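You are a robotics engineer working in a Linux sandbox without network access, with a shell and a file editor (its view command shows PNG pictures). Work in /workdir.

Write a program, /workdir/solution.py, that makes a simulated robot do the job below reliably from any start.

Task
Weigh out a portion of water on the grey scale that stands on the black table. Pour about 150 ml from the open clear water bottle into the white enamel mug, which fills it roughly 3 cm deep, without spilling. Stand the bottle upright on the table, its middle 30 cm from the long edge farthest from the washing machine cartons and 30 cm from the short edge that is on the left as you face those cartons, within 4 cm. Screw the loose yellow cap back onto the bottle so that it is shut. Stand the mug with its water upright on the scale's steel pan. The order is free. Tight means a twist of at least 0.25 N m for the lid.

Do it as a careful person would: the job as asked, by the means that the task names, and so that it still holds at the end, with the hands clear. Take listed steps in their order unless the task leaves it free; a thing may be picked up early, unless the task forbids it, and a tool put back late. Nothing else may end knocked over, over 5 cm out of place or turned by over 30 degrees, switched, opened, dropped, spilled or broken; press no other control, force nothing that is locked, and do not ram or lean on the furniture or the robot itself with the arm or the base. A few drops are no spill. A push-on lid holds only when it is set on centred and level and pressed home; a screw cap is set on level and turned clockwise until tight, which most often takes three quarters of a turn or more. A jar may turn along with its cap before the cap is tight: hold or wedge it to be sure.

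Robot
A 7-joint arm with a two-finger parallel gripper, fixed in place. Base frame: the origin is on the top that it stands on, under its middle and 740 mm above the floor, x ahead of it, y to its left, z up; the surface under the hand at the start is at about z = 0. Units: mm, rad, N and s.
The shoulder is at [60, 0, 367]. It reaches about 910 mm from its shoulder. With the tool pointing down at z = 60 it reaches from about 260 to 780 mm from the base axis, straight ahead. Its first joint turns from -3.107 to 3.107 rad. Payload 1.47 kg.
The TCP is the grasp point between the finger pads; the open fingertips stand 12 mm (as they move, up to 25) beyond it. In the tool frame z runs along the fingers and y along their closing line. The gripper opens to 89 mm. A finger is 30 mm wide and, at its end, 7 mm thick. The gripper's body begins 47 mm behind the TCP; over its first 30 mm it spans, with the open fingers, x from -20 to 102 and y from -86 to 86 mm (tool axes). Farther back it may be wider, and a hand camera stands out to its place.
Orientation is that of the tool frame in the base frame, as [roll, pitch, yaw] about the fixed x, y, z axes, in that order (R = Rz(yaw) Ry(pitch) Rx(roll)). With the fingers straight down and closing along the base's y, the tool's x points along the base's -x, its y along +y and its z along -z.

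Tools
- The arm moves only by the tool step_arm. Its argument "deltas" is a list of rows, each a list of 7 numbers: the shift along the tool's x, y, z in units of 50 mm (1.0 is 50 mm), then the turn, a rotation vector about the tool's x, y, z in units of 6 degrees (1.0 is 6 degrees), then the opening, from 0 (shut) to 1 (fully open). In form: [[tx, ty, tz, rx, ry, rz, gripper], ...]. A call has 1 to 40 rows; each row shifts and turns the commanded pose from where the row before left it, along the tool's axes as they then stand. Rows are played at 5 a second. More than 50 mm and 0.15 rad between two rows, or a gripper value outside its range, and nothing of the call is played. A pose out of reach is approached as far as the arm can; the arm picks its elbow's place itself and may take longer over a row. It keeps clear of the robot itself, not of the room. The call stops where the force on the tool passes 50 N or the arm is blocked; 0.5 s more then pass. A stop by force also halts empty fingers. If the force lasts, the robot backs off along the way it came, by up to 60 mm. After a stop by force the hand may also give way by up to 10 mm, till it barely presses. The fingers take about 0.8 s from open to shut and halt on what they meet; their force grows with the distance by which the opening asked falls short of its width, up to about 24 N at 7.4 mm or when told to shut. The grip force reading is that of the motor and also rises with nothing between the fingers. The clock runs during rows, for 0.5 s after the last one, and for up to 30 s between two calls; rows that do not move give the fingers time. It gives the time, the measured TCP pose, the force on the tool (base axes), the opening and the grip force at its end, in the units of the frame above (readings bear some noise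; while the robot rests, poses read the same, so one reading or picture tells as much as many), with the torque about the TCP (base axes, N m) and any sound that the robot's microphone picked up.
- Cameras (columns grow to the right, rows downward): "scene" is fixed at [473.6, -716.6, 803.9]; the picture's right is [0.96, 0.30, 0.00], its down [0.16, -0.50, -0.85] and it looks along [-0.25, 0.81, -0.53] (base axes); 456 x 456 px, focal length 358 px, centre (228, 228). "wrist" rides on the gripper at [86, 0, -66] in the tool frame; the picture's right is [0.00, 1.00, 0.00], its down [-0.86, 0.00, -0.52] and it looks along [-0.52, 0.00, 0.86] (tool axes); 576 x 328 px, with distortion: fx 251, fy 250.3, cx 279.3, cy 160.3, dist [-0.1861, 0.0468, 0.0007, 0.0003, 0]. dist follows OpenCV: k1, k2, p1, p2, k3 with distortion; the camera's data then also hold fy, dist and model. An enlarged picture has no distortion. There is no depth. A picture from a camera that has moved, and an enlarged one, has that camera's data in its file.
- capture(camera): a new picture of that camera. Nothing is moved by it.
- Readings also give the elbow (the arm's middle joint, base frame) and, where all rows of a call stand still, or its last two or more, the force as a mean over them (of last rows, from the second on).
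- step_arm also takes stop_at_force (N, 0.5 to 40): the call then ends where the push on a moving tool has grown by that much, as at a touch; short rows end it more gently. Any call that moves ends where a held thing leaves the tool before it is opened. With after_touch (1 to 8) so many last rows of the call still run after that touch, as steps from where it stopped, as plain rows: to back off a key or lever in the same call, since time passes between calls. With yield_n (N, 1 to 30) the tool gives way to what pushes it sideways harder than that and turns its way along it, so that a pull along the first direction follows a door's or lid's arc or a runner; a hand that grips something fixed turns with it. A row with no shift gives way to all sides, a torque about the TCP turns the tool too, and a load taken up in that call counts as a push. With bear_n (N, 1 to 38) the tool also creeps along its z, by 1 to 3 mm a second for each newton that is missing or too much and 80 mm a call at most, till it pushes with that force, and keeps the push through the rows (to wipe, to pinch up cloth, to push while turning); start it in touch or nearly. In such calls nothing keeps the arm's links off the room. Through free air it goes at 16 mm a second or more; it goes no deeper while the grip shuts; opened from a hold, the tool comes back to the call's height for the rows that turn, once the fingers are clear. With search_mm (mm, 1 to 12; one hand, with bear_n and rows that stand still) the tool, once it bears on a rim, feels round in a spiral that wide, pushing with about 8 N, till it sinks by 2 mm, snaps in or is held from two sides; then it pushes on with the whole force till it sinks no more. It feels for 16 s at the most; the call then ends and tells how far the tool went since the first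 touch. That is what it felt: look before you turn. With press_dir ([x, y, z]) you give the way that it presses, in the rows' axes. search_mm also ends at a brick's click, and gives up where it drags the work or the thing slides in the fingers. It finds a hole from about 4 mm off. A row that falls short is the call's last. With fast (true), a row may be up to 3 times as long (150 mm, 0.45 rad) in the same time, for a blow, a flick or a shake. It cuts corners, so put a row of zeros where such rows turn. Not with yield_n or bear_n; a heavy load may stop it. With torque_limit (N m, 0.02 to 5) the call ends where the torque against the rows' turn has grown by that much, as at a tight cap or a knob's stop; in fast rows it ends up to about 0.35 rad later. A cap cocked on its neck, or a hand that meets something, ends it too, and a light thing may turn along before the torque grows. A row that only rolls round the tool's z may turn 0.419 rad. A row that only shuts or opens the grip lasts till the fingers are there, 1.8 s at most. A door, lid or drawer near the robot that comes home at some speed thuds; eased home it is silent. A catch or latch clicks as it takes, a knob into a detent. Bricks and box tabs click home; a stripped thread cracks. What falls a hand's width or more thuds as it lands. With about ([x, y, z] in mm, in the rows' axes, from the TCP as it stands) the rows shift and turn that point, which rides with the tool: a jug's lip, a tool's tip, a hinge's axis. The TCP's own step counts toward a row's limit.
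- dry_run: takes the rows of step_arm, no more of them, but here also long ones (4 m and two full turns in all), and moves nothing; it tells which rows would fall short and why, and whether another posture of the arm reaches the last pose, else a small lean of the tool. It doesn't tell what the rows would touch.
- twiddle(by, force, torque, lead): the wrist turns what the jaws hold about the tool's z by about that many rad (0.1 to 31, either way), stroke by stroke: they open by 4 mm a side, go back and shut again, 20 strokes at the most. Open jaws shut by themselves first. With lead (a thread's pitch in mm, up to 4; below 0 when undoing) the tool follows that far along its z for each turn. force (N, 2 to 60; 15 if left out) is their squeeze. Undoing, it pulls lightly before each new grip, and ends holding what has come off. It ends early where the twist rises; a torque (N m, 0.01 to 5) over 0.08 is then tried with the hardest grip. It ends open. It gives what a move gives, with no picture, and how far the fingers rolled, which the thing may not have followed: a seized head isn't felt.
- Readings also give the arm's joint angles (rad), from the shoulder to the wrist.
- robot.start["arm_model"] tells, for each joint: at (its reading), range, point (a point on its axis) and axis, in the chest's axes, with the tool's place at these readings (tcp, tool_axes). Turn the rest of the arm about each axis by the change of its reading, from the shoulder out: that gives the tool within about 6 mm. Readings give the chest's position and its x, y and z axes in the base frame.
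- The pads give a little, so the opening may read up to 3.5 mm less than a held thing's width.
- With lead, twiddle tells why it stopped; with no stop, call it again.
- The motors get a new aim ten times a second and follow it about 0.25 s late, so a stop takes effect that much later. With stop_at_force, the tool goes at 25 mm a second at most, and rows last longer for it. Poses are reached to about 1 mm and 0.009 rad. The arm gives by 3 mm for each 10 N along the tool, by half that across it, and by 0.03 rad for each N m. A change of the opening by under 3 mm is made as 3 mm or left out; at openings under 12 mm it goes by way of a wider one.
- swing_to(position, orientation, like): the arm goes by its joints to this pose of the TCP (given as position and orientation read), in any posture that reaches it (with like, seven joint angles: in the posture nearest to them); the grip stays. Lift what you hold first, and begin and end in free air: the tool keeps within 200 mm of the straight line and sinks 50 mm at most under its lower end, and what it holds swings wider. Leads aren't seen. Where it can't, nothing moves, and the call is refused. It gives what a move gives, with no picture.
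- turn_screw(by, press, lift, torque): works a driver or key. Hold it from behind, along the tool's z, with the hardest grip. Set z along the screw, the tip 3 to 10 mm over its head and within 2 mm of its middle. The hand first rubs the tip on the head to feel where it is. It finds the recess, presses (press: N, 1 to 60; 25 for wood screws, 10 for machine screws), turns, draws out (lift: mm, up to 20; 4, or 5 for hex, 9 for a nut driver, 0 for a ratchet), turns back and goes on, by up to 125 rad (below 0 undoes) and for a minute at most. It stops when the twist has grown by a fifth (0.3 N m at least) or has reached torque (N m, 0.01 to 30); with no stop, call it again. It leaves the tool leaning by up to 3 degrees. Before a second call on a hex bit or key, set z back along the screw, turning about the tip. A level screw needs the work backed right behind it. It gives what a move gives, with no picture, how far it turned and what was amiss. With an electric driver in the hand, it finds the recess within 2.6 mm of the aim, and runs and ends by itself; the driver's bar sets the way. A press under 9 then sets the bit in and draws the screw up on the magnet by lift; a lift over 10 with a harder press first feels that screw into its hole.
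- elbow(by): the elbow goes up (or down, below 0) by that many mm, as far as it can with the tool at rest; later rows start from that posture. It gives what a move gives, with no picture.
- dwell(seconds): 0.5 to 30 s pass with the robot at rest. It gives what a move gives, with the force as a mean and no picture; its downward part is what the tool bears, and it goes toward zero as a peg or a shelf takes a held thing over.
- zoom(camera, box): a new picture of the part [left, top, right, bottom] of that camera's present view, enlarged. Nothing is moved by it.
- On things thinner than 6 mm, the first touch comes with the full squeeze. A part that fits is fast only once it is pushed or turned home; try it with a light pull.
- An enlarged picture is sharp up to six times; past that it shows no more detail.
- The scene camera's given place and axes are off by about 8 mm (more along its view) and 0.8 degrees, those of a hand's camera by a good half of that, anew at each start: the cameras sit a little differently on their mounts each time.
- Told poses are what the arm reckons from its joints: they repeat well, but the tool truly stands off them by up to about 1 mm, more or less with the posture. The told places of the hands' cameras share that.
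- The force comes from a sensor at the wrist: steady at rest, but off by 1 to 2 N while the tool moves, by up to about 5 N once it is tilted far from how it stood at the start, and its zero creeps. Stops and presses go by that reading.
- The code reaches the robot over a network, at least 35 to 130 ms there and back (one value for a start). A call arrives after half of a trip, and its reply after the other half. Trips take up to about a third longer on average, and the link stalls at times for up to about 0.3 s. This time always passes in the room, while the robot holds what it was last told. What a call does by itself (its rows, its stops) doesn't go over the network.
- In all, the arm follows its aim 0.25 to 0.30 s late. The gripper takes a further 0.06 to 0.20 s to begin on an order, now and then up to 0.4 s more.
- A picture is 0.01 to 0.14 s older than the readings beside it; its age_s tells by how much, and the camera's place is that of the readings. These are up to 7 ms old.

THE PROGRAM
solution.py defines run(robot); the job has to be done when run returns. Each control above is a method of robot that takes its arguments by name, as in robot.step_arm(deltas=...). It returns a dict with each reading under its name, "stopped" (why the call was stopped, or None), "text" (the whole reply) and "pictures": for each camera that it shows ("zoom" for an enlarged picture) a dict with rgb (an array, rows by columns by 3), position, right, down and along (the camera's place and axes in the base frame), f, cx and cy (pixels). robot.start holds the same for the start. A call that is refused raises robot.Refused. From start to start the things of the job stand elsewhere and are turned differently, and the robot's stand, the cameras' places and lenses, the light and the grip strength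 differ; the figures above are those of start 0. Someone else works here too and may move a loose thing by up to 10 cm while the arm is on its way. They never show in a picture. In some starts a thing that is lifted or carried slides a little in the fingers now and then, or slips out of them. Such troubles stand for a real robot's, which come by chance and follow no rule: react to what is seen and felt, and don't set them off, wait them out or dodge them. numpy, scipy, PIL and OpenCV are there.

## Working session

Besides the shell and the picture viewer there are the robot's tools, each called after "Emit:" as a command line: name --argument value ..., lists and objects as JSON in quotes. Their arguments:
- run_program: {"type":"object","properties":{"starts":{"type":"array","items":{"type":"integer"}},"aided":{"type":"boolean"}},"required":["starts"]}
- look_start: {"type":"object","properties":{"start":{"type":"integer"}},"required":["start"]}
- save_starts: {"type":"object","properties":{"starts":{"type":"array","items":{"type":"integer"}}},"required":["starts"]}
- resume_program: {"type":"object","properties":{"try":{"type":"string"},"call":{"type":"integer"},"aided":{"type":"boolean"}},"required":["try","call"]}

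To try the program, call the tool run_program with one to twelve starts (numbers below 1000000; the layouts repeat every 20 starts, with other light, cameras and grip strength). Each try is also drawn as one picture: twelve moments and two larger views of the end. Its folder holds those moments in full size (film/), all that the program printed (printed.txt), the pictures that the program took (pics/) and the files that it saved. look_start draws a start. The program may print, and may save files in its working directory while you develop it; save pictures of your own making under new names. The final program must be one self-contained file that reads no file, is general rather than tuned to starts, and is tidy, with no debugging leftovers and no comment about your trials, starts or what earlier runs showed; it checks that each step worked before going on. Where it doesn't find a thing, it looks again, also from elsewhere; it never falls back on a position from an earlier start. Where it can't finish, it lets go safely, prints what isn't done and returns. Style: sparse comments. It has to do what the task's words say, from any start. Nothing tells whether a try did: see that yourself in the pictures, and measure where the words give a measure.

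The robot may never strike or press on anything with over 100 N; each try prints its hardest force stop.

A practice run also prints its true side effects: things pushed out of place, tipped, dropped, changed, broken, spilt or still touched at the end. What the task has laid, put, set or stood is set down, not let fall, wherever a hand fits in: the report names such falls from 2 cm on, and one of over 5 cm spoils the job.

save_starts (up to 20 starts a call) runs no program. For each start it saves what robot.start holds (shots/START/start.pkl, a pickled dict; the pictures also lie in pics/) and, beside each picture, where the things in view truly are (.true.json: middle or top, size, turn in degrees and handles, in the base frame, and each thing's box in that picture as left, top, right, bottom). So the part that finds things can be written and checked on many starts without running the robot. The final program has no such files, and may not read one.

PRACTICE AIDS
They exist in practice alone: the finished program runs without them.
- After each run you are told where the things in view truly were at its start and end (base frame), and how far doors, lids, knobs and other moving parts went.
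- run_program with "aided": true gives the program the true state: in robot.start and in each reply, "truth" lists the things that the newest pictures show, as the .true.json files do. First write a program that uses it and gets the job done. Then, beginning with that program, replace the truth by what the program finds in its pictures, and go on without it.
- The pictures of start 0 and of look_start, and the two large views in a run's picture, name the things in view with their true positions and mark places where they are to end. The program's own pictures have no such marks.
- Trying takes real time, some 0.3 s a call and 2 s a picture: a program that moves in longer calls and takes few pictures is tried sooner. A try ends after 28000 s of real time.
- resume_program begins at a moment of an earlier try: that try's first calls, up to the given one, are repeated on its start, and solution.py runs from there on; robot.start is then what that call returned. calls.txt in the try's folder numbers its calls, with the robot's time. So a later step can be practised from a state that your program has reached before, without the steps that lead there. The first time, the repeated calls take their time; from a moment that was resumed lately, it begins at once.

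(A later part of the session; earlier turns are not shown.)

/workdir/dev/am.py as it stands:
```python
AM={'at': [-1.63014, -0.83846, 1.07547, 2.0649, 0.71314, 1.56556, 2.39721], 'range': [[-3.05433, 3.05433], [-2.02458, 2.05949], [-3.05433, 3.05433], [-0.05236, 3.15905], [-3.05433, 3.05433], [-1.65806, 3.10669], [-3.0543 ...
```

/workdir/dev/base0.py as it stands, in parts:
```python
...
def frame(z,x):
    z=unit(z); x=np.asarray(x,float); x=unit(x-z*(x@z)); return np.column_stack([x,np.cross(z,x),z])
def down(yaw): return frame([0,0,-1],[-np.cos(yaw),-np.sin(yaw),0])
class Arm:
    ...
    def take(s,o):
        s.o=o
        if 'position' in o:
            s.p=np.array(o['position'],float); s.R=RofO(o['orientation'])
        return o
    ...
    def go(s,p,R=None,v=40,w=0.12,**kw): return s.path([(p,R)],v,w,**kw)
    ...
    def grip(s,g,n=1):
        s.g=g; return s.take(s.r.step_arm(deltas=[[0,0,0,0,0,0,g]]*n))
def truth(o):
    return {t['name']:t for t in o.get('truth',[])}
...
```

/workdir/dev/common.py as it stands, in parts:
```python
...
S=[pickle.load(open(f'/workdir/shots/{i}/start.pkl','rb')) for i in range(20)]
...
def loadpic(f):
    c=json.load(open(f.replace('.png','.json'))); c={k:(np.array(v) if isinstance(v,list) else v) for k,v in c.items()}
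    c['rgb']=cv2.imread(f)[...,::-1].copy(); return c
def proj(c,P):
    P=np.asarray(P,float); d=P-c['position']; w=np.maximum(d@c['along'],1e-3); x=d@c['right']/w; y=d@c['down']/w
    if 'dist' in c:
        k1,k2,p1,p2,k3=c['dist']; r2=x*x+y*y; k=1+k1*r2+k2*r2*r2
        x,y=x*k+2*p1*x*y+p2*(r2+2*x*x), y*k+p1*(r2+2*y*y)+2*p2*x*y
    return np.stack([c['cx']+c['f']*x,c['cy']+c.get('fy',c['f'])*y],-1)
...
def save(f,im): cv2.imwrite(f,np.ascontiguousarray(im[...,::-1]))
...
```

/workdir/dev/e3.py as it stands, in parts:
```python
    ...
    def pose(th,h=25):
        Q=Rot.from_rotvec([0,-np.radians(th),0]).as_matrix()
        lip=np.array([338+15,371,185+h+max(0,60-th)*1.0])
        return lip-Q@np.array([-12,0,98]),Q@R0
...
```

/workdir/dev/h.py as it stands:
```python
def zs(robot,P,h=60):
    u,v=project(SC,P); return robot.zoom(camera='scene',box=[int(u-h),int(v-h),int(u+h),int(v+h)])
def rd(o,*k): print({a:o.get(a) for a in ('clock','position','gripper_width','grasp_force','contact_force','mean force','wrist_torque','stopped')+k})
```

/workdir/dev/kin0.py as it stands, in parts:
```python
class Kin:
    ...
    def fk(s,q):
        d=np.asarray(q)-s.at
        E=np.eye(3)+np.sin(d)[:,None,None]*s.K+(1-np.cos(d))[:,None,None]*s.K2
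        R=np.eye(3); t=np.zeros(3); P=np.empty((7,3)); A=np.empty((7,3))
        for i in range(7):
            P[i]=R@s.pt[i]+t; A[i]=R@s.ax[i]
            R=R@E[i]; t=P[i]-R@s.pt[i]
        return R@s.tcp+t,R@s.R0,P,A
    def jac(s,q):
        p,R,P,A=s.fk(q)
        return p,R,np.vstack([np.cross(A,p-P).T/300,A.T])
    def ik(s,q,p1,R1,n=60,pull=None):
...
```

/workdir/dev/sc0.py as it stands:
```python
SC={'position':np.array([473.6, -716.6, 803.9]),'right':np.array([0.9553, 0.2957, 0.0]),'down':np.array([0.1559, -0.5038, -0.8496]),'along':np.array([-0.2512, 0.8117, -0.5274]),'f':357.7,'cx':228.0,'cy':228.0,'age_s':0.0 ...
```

Emit:
resume_program --try "runs/017_start0" --call 51 --aided true

```text
start 0: the program ran to its end; ended at 222 s after 34 calls; force stops 0; side effects: none; picture: runs/019_start0/film.png
truly, at the start (base frame, mm): water bottle middle [573.0, 250.0, 107.0], turned -31.0 degrees; enamel mug middle [370.0, 77.0, 40.0], turned 83.0 degrees; shop scale pan top [250.0, 407.0, 105.0], turned 0.0 degrees; lid middle [490.0, 120.0, 7.0], turned 180.0 degrees
truly, at the end (base frame, mm): water bottle middle [571.0, 249.0, 107.0], turned -124.0 degrees; enamel mug middle [370.0, 77.0, 40.0], turned 83.0 degrees; shop scale pan top [250.0, 407.0, 105.0], turned 0.0 degrees; lid middle [571.0, 249.0, 210.0], turned -166.0 degrees; shop scale tare button middle [310.0, 243.0, 64.0], slid to -0.0 (shut 0.0, open 2.0); shop scale middle [250.0, 387.0, 210.0], turned 0.0 degrees
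truly, parts that move: shop scale tare button slides from 0 (shut) to 2 (open) mm: -0 at the start, -0 to -0 on the way, -0 at the end
rel -35.0 
pres [570.6, 249.7, 240.4] w 0.0 F [ 0.5 -0.6 27.2] T [-120.    0.   20.] cop [-4.  1.] lid [571.0, 250.0] -156.0 0 bot -121.0 rel -35.0 
pres [570.6, 249.6, 240.4] w 0.0 F [-1.  -0.7 32.6] T [-180.   40.    0.] cop [ 6. -1.] lid [571.0, 250.0] -156.0 0 bot -121.0 rel -35.0 
pres [570.3, 249.5, 240.3] w 0.0 F [ 0.3 -0.1 36. ] T [-220.    0.   10.] cop [-2. -5.] lid [571.0, 249.0] -156.0 0 bot -121.0 rel -35.0 
pres [570.3, 249.5, 240.3] w 0.0 F [ 0.4 -0.2 40.1] T [-240.   20.   10.] cop [-2. -4.] lid [571.0, 249.0] -156.0 0 bot -121.0 rel -35.0 
pres [570.3, 249.5, 240.3] w 0.0 F [ 0.  -0.4 41.5] T [-250.   10.   10.] cop [-0. -3.] lid [571.0, 249.0] -156.0 0 bot -121.0 rel -35.0 
pres [570.3, 249.8, 240.3] w 0.0 F [-0.6 -1.7 43.2] T [-300.   40.   30.] cop [2. 3.] lid [571.0, 250.0] -156.0 0 bot -121.0 rel -35.0 
turn [570.4, 249.8, 240.2] w 0.0 F [ 0.2 -1.4 41.4] T [-310.   50.  160.] cop [-2.  0.] lid [571.0, 250.0] -160.0 0 bot -121.0 rel -39.0 
turn [570.8, 249.5, 240.2] w 0.0 F [-0.2 -1.1 43. ] T [-380.   70.  180.] cop [-0. -3.] lid [571.0, 250.0] -163.0 0 bot -122.0 rel -41.0 
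turn [571.6, 249.3, 240.2] w 0.0 F [ 1.  -1.7 41.2] T [-380.   60.  180.] cop [-6.  0.] lid [571.0, 250.0] -164.0 0 bot -122.0 rel -42.0 
turn [572.0, 249.1, 240.3] w 0.0 F [ 2.6 -2.2 42. ] T [-440.   70.  200.] cop [-15.   2.] lid [571.0, 250.0] -164.0 0 bot -122.0 rel -42.0 
turn [572.8, 248.6, 240.1] w 0.0 F [ 3.1 -2.  41.8] T [-480.  150.  130.] cop [-19.  -0.] lid [571.0, 250.0] -164.0 0 bot -122.0 rel -42.0 
turn [573.7, 248.3, 240.3] w 0.0 F [ 2.8 -3.2 42.2] T [-510.  170.  180.] cop [-19.   5.] lid [571.0, 250.0] -165.0 0 bot -123.0 rel -42.0 
turn [574.4, 247.6, 240.5] w 0.0 F [ 3.4 -3.  41.8] T [-450.  160.  160.] cop [-22.   6.] lid [571.0, 250.0] -165.0 0 bot -123.0 rel -42.0 
turn [575.1, 246.7, 240.3] w 0.0 F [ 3.4 -2.8 41.6] T [-490.  220.  150.] cop [-23.   4.] lid [571.0, 250.0] -165.0 0 bot -123.0 rel -42.0 
turn [575.5, 246.2, 240.2] w 0.0 F [ 3.2 -4.1 42.2] T [-460.  290.  150.] cop [-23.  11.] lid [571.0, 250.0] -166.0 0 bot -124.0 rel -42.0 
turn [576.5, 245.7, 240.5] w 0.0 F [ 2.  -3.9 42.4] T [-510.  370.  130.] cop [-19.   9.] lid [571.0, 250.0] -166.0 0 bot -124.0 rel -42.0 
pres [578.1, 249.0, 240.9] w 0.0 F [-0.7 -2.9 17.9] T [-230.  200.   30.] cop [-1. 22.] lid [572.0, 253.0] -166.0 1 bot -124.0 rel -42.0 
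pres [573.5, 249.3, 248.4] w 0.0 F [0.1 0.  0. ] T [ 0. 10.  0.] cop [-10.  -1.] lid [571.0, 249.0] -166.0 0 bot -124.0 rel -42.0
```

```bash
cd /workdir; cut -c1-200 runs/019_start0/printed.txt | head -8
```

```text
STOP stopped in row 6: the force on the tool changed by as much as was asked; the commanded pose now lies on the row's line, as far along as the tool got
pres [571.3, 249.9, 240.9] w 0.0 F [0.2 0.1 0.3] T [-10.  10.   0.] cop [-15.  -5.] lid [571.0, 250.0] -156.0 0 bot -121.0 rel -35.0 
pres [571.1, 249.8, 240.8] w 0.0 F [ 0.6 -0.   2.9] T [-20.   0.   0.] cop [-20.  -3.] lid [571.0, 250.0] -156.0 0 bot -121.0 rel -35.0 
pres [571.1, 249.9, 240.7] w 0.0 F [-0.3 -0.7  8.2] T [-50.  30.  10.] cop [ 3. 11.] lid [571.0, 250.0] -156.0 0 bot -121.0 rel -35.0 
pres [570.7, 249.8, 240.7] w 0.0 F [ 1.2 -0.3 11.4] T [-70. -10.  10.] cop [-19.  -0.] lid [571.0, 250.0] -156.0 0 bot -121.0 rel -35.0 
pres [570.7, 249.6, 240.6] w 0.0 F [ 0.8  0.3 16.7] T [-70. -10.   0.] cop [-8. -6.] lid [571.0, 249.0] -156.0 0 bot -121.0 rel -35.0 
pres [570.8, 249.7, 240.5] w 0.0 F [-0.1 -0.3 22.3] T [-100.   30.    0.] cop [-0. -1.] lid [571.0, 250.0] -156.0 0 bot -121.0 rel -35.0 
pres [570.6, 249.7, 240.4] w 0.0 F [ 0.5 -0.6 27.2] T [-120.    0.   20.] cop [-4.  1.] lid [571.0, 250.0] -156.0 0 bot -121.0 rel -35.0 
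```

```bash
cd /workdir; cat > dev/t4.py <<'E'
exec(open('dev/common.py').read())
K=Kin(S[0]['arm_model']); L=pickle.load(open('runs/018_start0/log.pkl','rb'))[:14]+pickle.load(open('runs/019_start0/log.pkl','rb'))
from scipy.optimize import nnls
A=[];b=[]
W=np.array([1,1,1,200,200,200])
for cmd,Rc,p,R,F,T,q in L:
    _,_,J=K.jac(q); J=J*np.array([300,300,300,1,1,1])[:,None]
    tau=J.T@np.r_[F,T]; d=np.r_[p-cmd,Rot.from_matrix(R@Rc.T).as_rotvec()*200]
    ex=np.zeros((6,3)); ex[2,0]=F[2]; ex[:2,1]=F[:2]; ex[3:,2]=T*200
    A.append(np.hstack([J*tau*W[:,None],ex])); b.append(d)
for cols in (range(7),range(10)):
    AA=np.vstack(A)[:,list(cols)]; bb=np.hstack(b); x,r=nnls(AA,bb); print(1/(x[:7]+1e-12)/1000,x[7:]*[1,1,1000] if len(x)>7 else '',r/np.sqrt(len(bb)))
for k in (18,22,25,27,31,35): print(L[k][4],L[k][5],b[k][:3],b[k][3:]*5,(A[k]@x)[:3],(A[k]@x)[3:]*5, Rot.from_matrix(L[k][3]).as_euler('xyz')*57.3)
E
python3 dev/t4.py
```

```text
[1.00e+09 4.96e+02 4.38e+02 1.16e+03 3.62e+02 1.00e+09 4.08e+01]  1.5495369880047516
[1.00e+09 1.35e+03 5.38e+02 7.15e+02 1.98e+02 1.07e+03 1.00e+09] [0.31 0.07 0.03] 0.4478451338197841
[ 0.76  0.26 16.7 ] [-70. -10.   0.] [ 3.81  2.28 12.99] [  4.49 -17.46  -0.1 ] [ 4.23  2.54 13.04] [  4.59 -16.85   0.84] [178.83  -0.52  84.98]
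[ 0.34 -0.14 36.02] [-220.    0.   10.] [ 8.92  4.76 28.29] [  6.07 -33.66  -0.25] [ 8.82  5.18 27.74] [  7.13 -34.84   2.26] [177.92  -0.69  84.98]
[-0.61 -1.74 43.24] [-300.   40.   30.] [10.2   5.25 32.47] [  3.64 -38.47  -0.25] [10.45  5.31 32.76] [  6.01 -39.83   2.8 ] [177.63  -0.57  84.98]
[-0.25 -1.06 42.95] [-380.   70.  180.] [10.61  5.   32.16] [  5.98 -36.02   9.64] [10.4   5.58 32.8 ] [  4.01 -39.22   7.64] [177.92  -1.03  76.38]
[ 2.85 -3.16 42.15] [-510.  170.  180.] [12.22  3.79 32.32] [  1.3  -38.45   5.52] [12.09  3.03 32.83] [ -2.46 -38.77   5.74] [178.09  -1.49  57.82]
[ 2.05 -3.86 42.45] [-510.  370.  130.] [12.31  2.04 32.61] [ -2.73 -34.95   4.58] [11.91  2.45 32.81] [ -2.63 -32.28   3.57] [178.6   -1.72  39.42]
```

```bash
cd /workdir; cat > dev/e7.py <<'E'
G=0.16
def run(robot):
    A=Arm(robot); g=A.g=G; LOG=[]; K=Kin(AM)
    c=np.array(truth(robot.start)['lid']['centre'][:2]); R=frame([0,0,-1],A.R[:,0])
    A.grip(g,2); A.take(robot.dwell(seconds=.5))
    for k in range(2): A.go([*c,246],R); A.take(robot.dwell(seconds=.5))
    A.go([*c,235],R,v=1.5,stop_at_force=2)
    A.take(robot.step_arm(deltas=[[0,0,-0.02,0,0,0,g]])); o=A.take(robot.dwell(seconds=2))
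    F0=np.array(o['mean force']); T0=np.array(o['wrist_torque']); cmd=A.p.copy(); Rc=A.R.copy()
    _,_,J=K.jac(o['joint angles']); J=J*np.array([300,300,300,1,1,1])[:,None]
    C=J@np.diag(1e-3/np.array([1400,1400,700,720,500,1000,1000]))@J.T+np.diag([.15,.15,.31,3e-5,3e-5,0])
    def step(d,turn=0,n=2):
        nonlocal cmd,Rc
        rows=[]
        for k in range(n):
            rv=Rc.T@d[3:]/n+[0,0,turn/n]
            rows.append([*map(float,Rc.T@d[:3]/50/n),*map(float,np.degrees(rv)/6),g]); Rc=Rc@Rot.from_rotvec(rv).as_matrix()
        cmd=cmd+d[:3]
        o=A.take(robot.step_arm(deltas=rows+[[0,0,0,0,0,0,g]]*(0 if turn else 2)))
        F=np.array(o.get('mean force',o['contact_force']))-F0; T=(np.array(o['wrist_torque'])-T0)*1000
        N=F[2]+4; cop=np.array([-A.p[2]*F[0]-T[1],-A.p[2]*F[1]+T[0]])/N
        t=truth(o); l=t['lid']; b=t['water bottle']
        print('turn' if turn else 'pres',o['position'],np.degrees(A.R[:2,2]).round(1),'w',o['gripper_width'],'F',F.round(1),'T',T.round(),'lid',l['centre'][:2],l['yaw'],l['tilt'],'rel',(l['yaw']-b['yaw']+180)%360-180,(o['stopped'] or '')[:70])
        LOG.append((cmd.copy(),Rc.copy(),A.p,A.R,F,T,o['joint angles']))
        return np.r_[F,T]
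    def fix(W,N):
        e=W-[0,0,N,0,0,W[5]]
        d=C@(e*[.7,.7,1,.7,.7,0]); d[3:5]+=e[3:5]*3e-5; d[5]=0
        return d
    W=step(np.array([0,0,-1.,0,0,0]))
    for Nt in (5,12,20,28,36,42,42,42): W=step(fix(W,Nt))
    for k in range(12): W=step(fix(W,42),0.07,2)
    pickle.dump(LOG,open('log.pkl','wb'))
    for Nt in (28,14,0): W=step(fix(W,Nt))
    step(np.array([0,0,20.,0,0,0]))
E
cat dev/base0.py dev/kin0.py dev/am.py dev/sc0.py dev/h.py dev/e7.py > solution.py
```

```text
(no output)
```

Emit:
resume_program --try "runs/017_start0" --call 51 --aided true

```text
start 0: the program ran to its end; ended at 219 s after 34 calls; force stops 0; side effects: none; picture: runs/020_start0/film.png
truly, at the start (base frame, mm): water bottle middle [573.0, 250.0, 107.0], turned -31.0 degrees; enamel mug middle [370.0, 77.0, 40.0], turned 83.0 degrees; shop scale pan top [250.0, 407.0, 105.0], turned 0.0 degrees; lid middle [490.0, 120.0, 7.0], turned 180.0 degrees
truly, at the end (base frame, mm): water bottle middle [571.0, 249.0, 107.0], turned -131.0 degrees; enamel mug middle [370.0, 77.0, 40.0], turned 83.0 degrees; shop scale pan top [250.0, 407.0, 105.0], turned 0.0 degrees; lid middle [571.0, 249.0, 210.0], turned 177.0 degrees; shop scale tare button middle [310.0, 243.0, 64.0], slid to -0.0 (shut 0.0, open 2.0); shop scale middle [250.0, 387.0, 210.0], turned 0.0 degrees
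truly, parts that move: shop scale tare button slides from 0 (shut) to 2 (open) mm: -0 at the start, -0 to -0 on the way, -0 at the end
] w 10.3 F [-0.5  0.  35.4] T [60.  0. 10.] lid [571.0, 250.0] -156.0 0 rel -35.0 
pres [570.7, 250.5, 240.9] [ 0.1 -0.2] w 11.5 F [-0.   0.4 41.2] T [ 50. -20. -20.] lid [571.0, 250.0] -156.0 0 rel -35.0 
pres [570.7, 250.6, 240.8] [ 0.1 -0. ] w 11.5 F [-0.2 -0.5 41.9] T [-40.   0.   0.] lid [571.0, 250.0] -156.0 0 rel -35.0 
pres [570.7, 250.4, 240.9] [ 0.1 -0. ] w 11.5 F [-0.3  0.1 41.9] T [-10. -20. -10.] lid [571.0, 250.0] -156.0 0 rel -35.0 
turn [570.6, 250.8, 240.9] [ 0.3 -0.3] w 11.5 F [-0.6 -0.8 43.2] T [-10. -60. 170.] lid [571.0, 250.0] -159.0 0 rel -38.0 
turn [570.5, 250.6, 240.9] [ 0.4 -0.1] w 11.5 F [-0.5 -0.3 41.5] T [-20. -20. 240.] lid [571.0, 250.0] -163.0 0 rel -42.0 
turn [570.5, 250.8, 240.8] [ 0.4 -0.4] w 11.5 F [ 0.3  0.6 41.2] T [ 50. -80. 280.] lid [571.0, 250.0] -167.0 0 rel -45.0 
turn [570.4, 250.8, 240.8] [ 0.7 -0.4] w 11.5 F [-0.3 -0.2 40.9] T [-40. -30. 290.] lid [571.0, 250.0] -170.0 0 rel -48.0 
turn [569.9, 250.6, 240.5] [ 1.  -0.3] w 11.5 F [ 0.4 -0.2 41.5] T [-60. -40. 420.] lid [571.0, 250.0] -173.0 0 rel -51.0 
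turn [569.9, 250.7, 240.4] [ 1.1 -0.5] w 12.0 F [ 0.2  0.1 42.5] T [-110.  -90.  360.] lid [571.0, 249.0] -175.0 0 rel -52.0 
turn [569.9, 250.7, 240.3] [ 1.2 -0.8] w 12.0 F [ 0.5  0.2 41.6] T [-130.  -90.  370.] lid [571.0, 249.0] -177.0 0 rel -52.0 
turn [570.1, 250.5, 240.2] [ 1.6 -1. ] w 12.5 F [ 0.5  1.3 41.3] T [-60. -80. 310.] lid [572.0, 249.0] -179.0 0 rel -52.0 
turn [570.1, 251.0, 240.0] [ 1.9 -1.6] w 12.5 F [ 0.6  0.2 41.2] T [-100.  -80.  360.] lid [572.0, 249.0] 180.0 0 rel -52.0 
turn [570.5, 251.2, 239.7] [ 2.2 -1.7] w 12.7 F [ 0.8  0.4 42.7] T [-160.  -40.  350.] lid [572.0, 249.0] 179.0 0 rel -52.0 
turn [571.2, 249.5, 235.1] [ 1.9 -2. ] w 30.0 F [ 3.6  0.3 34. ] T [  30. -120.    0.] lid [571.0, 249.0] 179.0 0 rel -52.0 
turn [572.2, 248.2, 236.1] [ 2.1 -2.1] w 24.7 F [ 2.2 -0.3 43.1] T [-160.  -10.  300.] lid [571.0, 249.0] 177.0 0 rel -52.0 
pres [572.5, 248.3, 239.0] [ 2.2 -2.4] w 11.3 F [-0.6 -1.  31.9] T [-110.   10.    0.] lid [572.0, 249.0] 177.0 0 rel -52.0 
pres [572.3, 248.9, 238.4] [ 2.2 -2.8] w 16.8 F [ 0.5 -0.  15.3] T [-90.  20.  20.] lid [572.0, 249.0] 177.0 0 rel -52.0 
pres [572.5, 249.2, 240.0] [ 2.2 -3.3] w 12.7 F [-0.5 -0.4  3.7] T [-10.  10.   0.] lid [572.0, 249.0] 177.0 0 rel -52.0 
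pres [572.0, 248.3, 258.3] [ 2.2 -3.3] w 12.5 F [0.2 0.2 0.1] T [-30.   0.  10.] lid [571.0, 249.0] 177.0 0 rel -52.0 stopped in row 3: the held thing left the tool; the commanded pose is
```

```bash
cd /workdir; cut -c1-200 runs/020_start0/printed.txt | head -10
```

```text
STOP stopped in row 5: the force on the tool changed by as much as was asked; the commanded pose now lies on the row's line, as far along as the tool got
pres [570.6, 250.3, 241.8] [-0.3  0. ] w 14.4 F [-0.1 -0.   0.6] T [-20.  10.   0.] lid [571.0, 250.0] -156.0 0 rel -35.0 
pres [570.6, 250.4, 241.6] [-0.1  0.1] w 14.4 F [-0.3 -0.3  4.5] T [-10. -10.   0.] lid [571.0, 250.0] -156.0 0 rel -35.0 
pres [570.4, 250.5, 241.4] [ 0.2 -0.2] w 14.4 F [-0.3  0.1 12.1] T [ 0. 20.  0.] lid [571.0, 250.0] -156.0 0 rel -35.0 
pres [570.8, 250.6, 241.3] [-0.2 -0.2] w 14.9 F [-0.6 -0.5 19.7] T [-30.  10.   0.] lid [571.0, 250.0] -156.0 0 rel -35.0 
pres [570.5, 250.5, 241.2] [-0.1 -0.2] w 14.9 F [ 0.2  0.3 27.2] T [  0. -30. -10.] lid [571.0, 250.0] -156.0 0 rel -35.0 
pres [570.8, 250.4, 240.9] [-0.1 -0.2] w 10.3 F [-0.5  0.  35.4] T [60.  0. 10.] lid [571.0, 250.0] -156.0 0 rel -35.0 
pres [570.7, 250.5, 240.9] [ 0.1 -0.2] w 11.5 F [-0.   0.4 41.2] T [ 50. -20. -20.] lid [571.0, 250.0] -156.0 0 rel -35.0 
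pres [570.7, 250.6, 240.8] [ 0.1 -0. ] w 11.5 F [-0.2 -0.5 41.9] T [-40.   0.   0.] lid [571.0, 250.0] -156.0 0 rel -35.0 
pres [570.7, 250.4, 240.9] [ 0.1 -0. ] w 11.5 F [-0.3  0.1 41.9] T [-10. -20. -10.] lid [571.0, 250.0] -156.0 0 rel -35.0 
```

```bash
cd /workdir; mkdir -p src
cat > dev/t5.py <<'E'
exec(open('dev/common.py').read())
K=Kin(S[0]['arm_model'])
def frames(q):
    d=np.asarray(q)-K.at; E=np.eye(3)+np.sin(d)[:,None,None]*K.K+(1-np.cos(d))[:,None,None]*K.K2
    R=np.eye(3); t=np.zeros(3); out=[]
    for i in range(7):
        P=R@K.pt[i]+t; R=R@E[i]; t=P-R@K.pt[i]; out.append((R,t))
    return out
Z=frames(np.zeros(7))
# link (1-based), centre at zero pose, radius
B=[(1,(60,0,367),62),(1,(60,-35,367),58),(2,(60,55,367),58),(2,(60,55,430),52),(2,(60,20,490),52),(2,(60,0,545),52),(3,(70,0,600),52),(3,(105,-40,650),52),(3,(112,0,660),52),
(4,(112,45,660),52),(4,(85,50,715),48),(4,(50,20,765),48),(4,(35,0,820),48),(5,(35,0,870),48),(5,(35,25,915),42),(5,(35,58,955),34),(5,(35,60,1002),42),
(6,(35,0,1002),48),(6,(-5,0,1002),46),(6,(-41,0,1002),46),(6,(-41,0,1045),44),(7,(-41,0,1090),42)]
H=[((0,0,-125),42),((0,25,-95),32),((0,-25,-95),32),((0,25,-65),26),((0,-25,-65),26),((-42,0,-105),24),((55,0,-95),13),((72,0,-80),13),((90,0,-68),20),((0,70,-60),17),((0,-70,-60),17),((0,62,-35),17),((0,-62,-35),17)]
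def draw(c,q,k=1):
    im=cv2.resize((255*(c['rgb']/255.)**.6).astype(np.uint8),None,fx=k,fy=k,interpolation=cv2.INTER_CUBIC)
    Fr=frames(q); p,R,_,_=K.fk(q); L=[]
    for l,cen,r in B:
        x=Z[l-1][0].T@(np.array(cen)-Z[l-1][1]); L.append((Fr[l-1][0]@x+Fr[l-1][1],r,(255,0,0) if l%2 else (0,200,0)))
    for cen,r in H: L.append((p+R@cen,r,(255,255,0)))
    for x,r,col in L:
        uv=(proj(c,x)+.5)*k; cv2.circle(im,tuple(np.round(uv*8).astype(int)),int(8*k*r*c['f']/((x-c['position'])@c['along'])),col,1,cv2.LINE_AA,3)
    return im
ims=[draw(S[i]['pictures']['scene'],S[i]['joint angles'],2)[a:a+500,b:b+600] for i,a,b in ((5,50,100),(0,50,200),(16,0,100),(14,80,100))]
c=loadpic('runs/013_start0/pics/052_zoom.png'); ims.append(cv2.resize(draw(c,[-0.049,0.438,0.387,2.269,1.737,1.206,0.428]),(600,500)))
c=loadpic('runs/013_start0/pics/013_zoom.png'); q,e=K.ik([0.14,0,0,2.6,0,0.5,0.13],np.array([370,35.6,129.3]),down(np.pi)); ims.append(cv2.resize(draw(c,q),(600,500)))
save('dev/v.png',np.vstack([np.hstack(ims[:3]),np.hstack(ims[3:])]))
E
python3 dev/t5.py
```

```text
(no output)
```

View /workdir/dev/v.png

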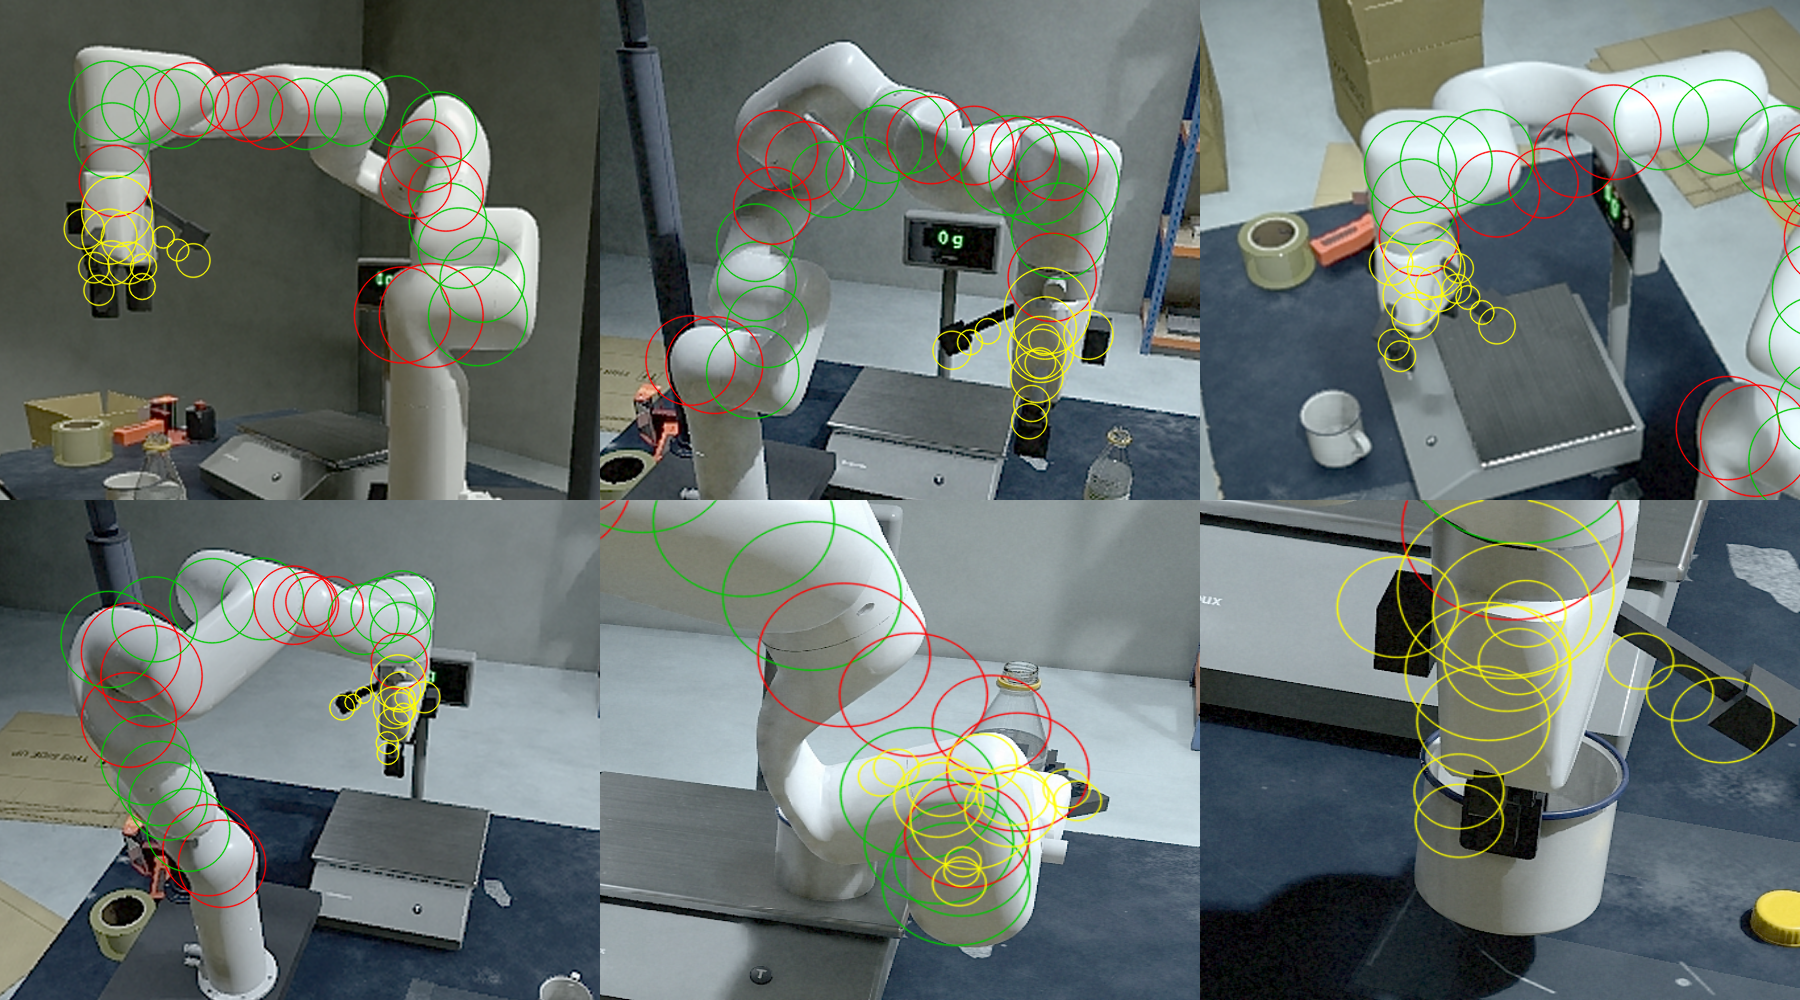

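```bash
cd /workdir; python3 - <<'E'
s=open('dev/t5.py').read()
a=s.index('B=[(1'); b=s.index('H=[(')
s=s[:a]+'''B=[(1,(60,0,367),52),(2,(60,50,367),50),(2,(60,95,365),50),(2,(60,95,420),48),(2,(60,90,470),48),(2,(60,45,480),48),(2,(60,0,490),48),(2,(60,0,540),46),(3,(75,0,595),48),(3,(112,0,660),50),
(4,(112,-45,660),48),(4,(112,-85,660),46),(4,(75,-80,715),42),(4,(40,-50,760),46),(4,(35,0,735),48),(4,(35,0,785),48),(4,(35,0,830),46),(5,(35,0,875),46),(5,(35,-35,910),36),(5,(35,-75,950),34),(5,(35,-75,1002),42),
(6,(35,-35,1002),42),(6,(35,10,1002),44),(6,(-5,0,1002),44),(6,(-41,0,985),46),(6,(-41,0,1035),42),(7,(-41,0,1085),42)]
'''+s[b:]
open('dev/t5.py','w').write(s)
E
python3 dev/t5.py
```

```text
(no output)
```

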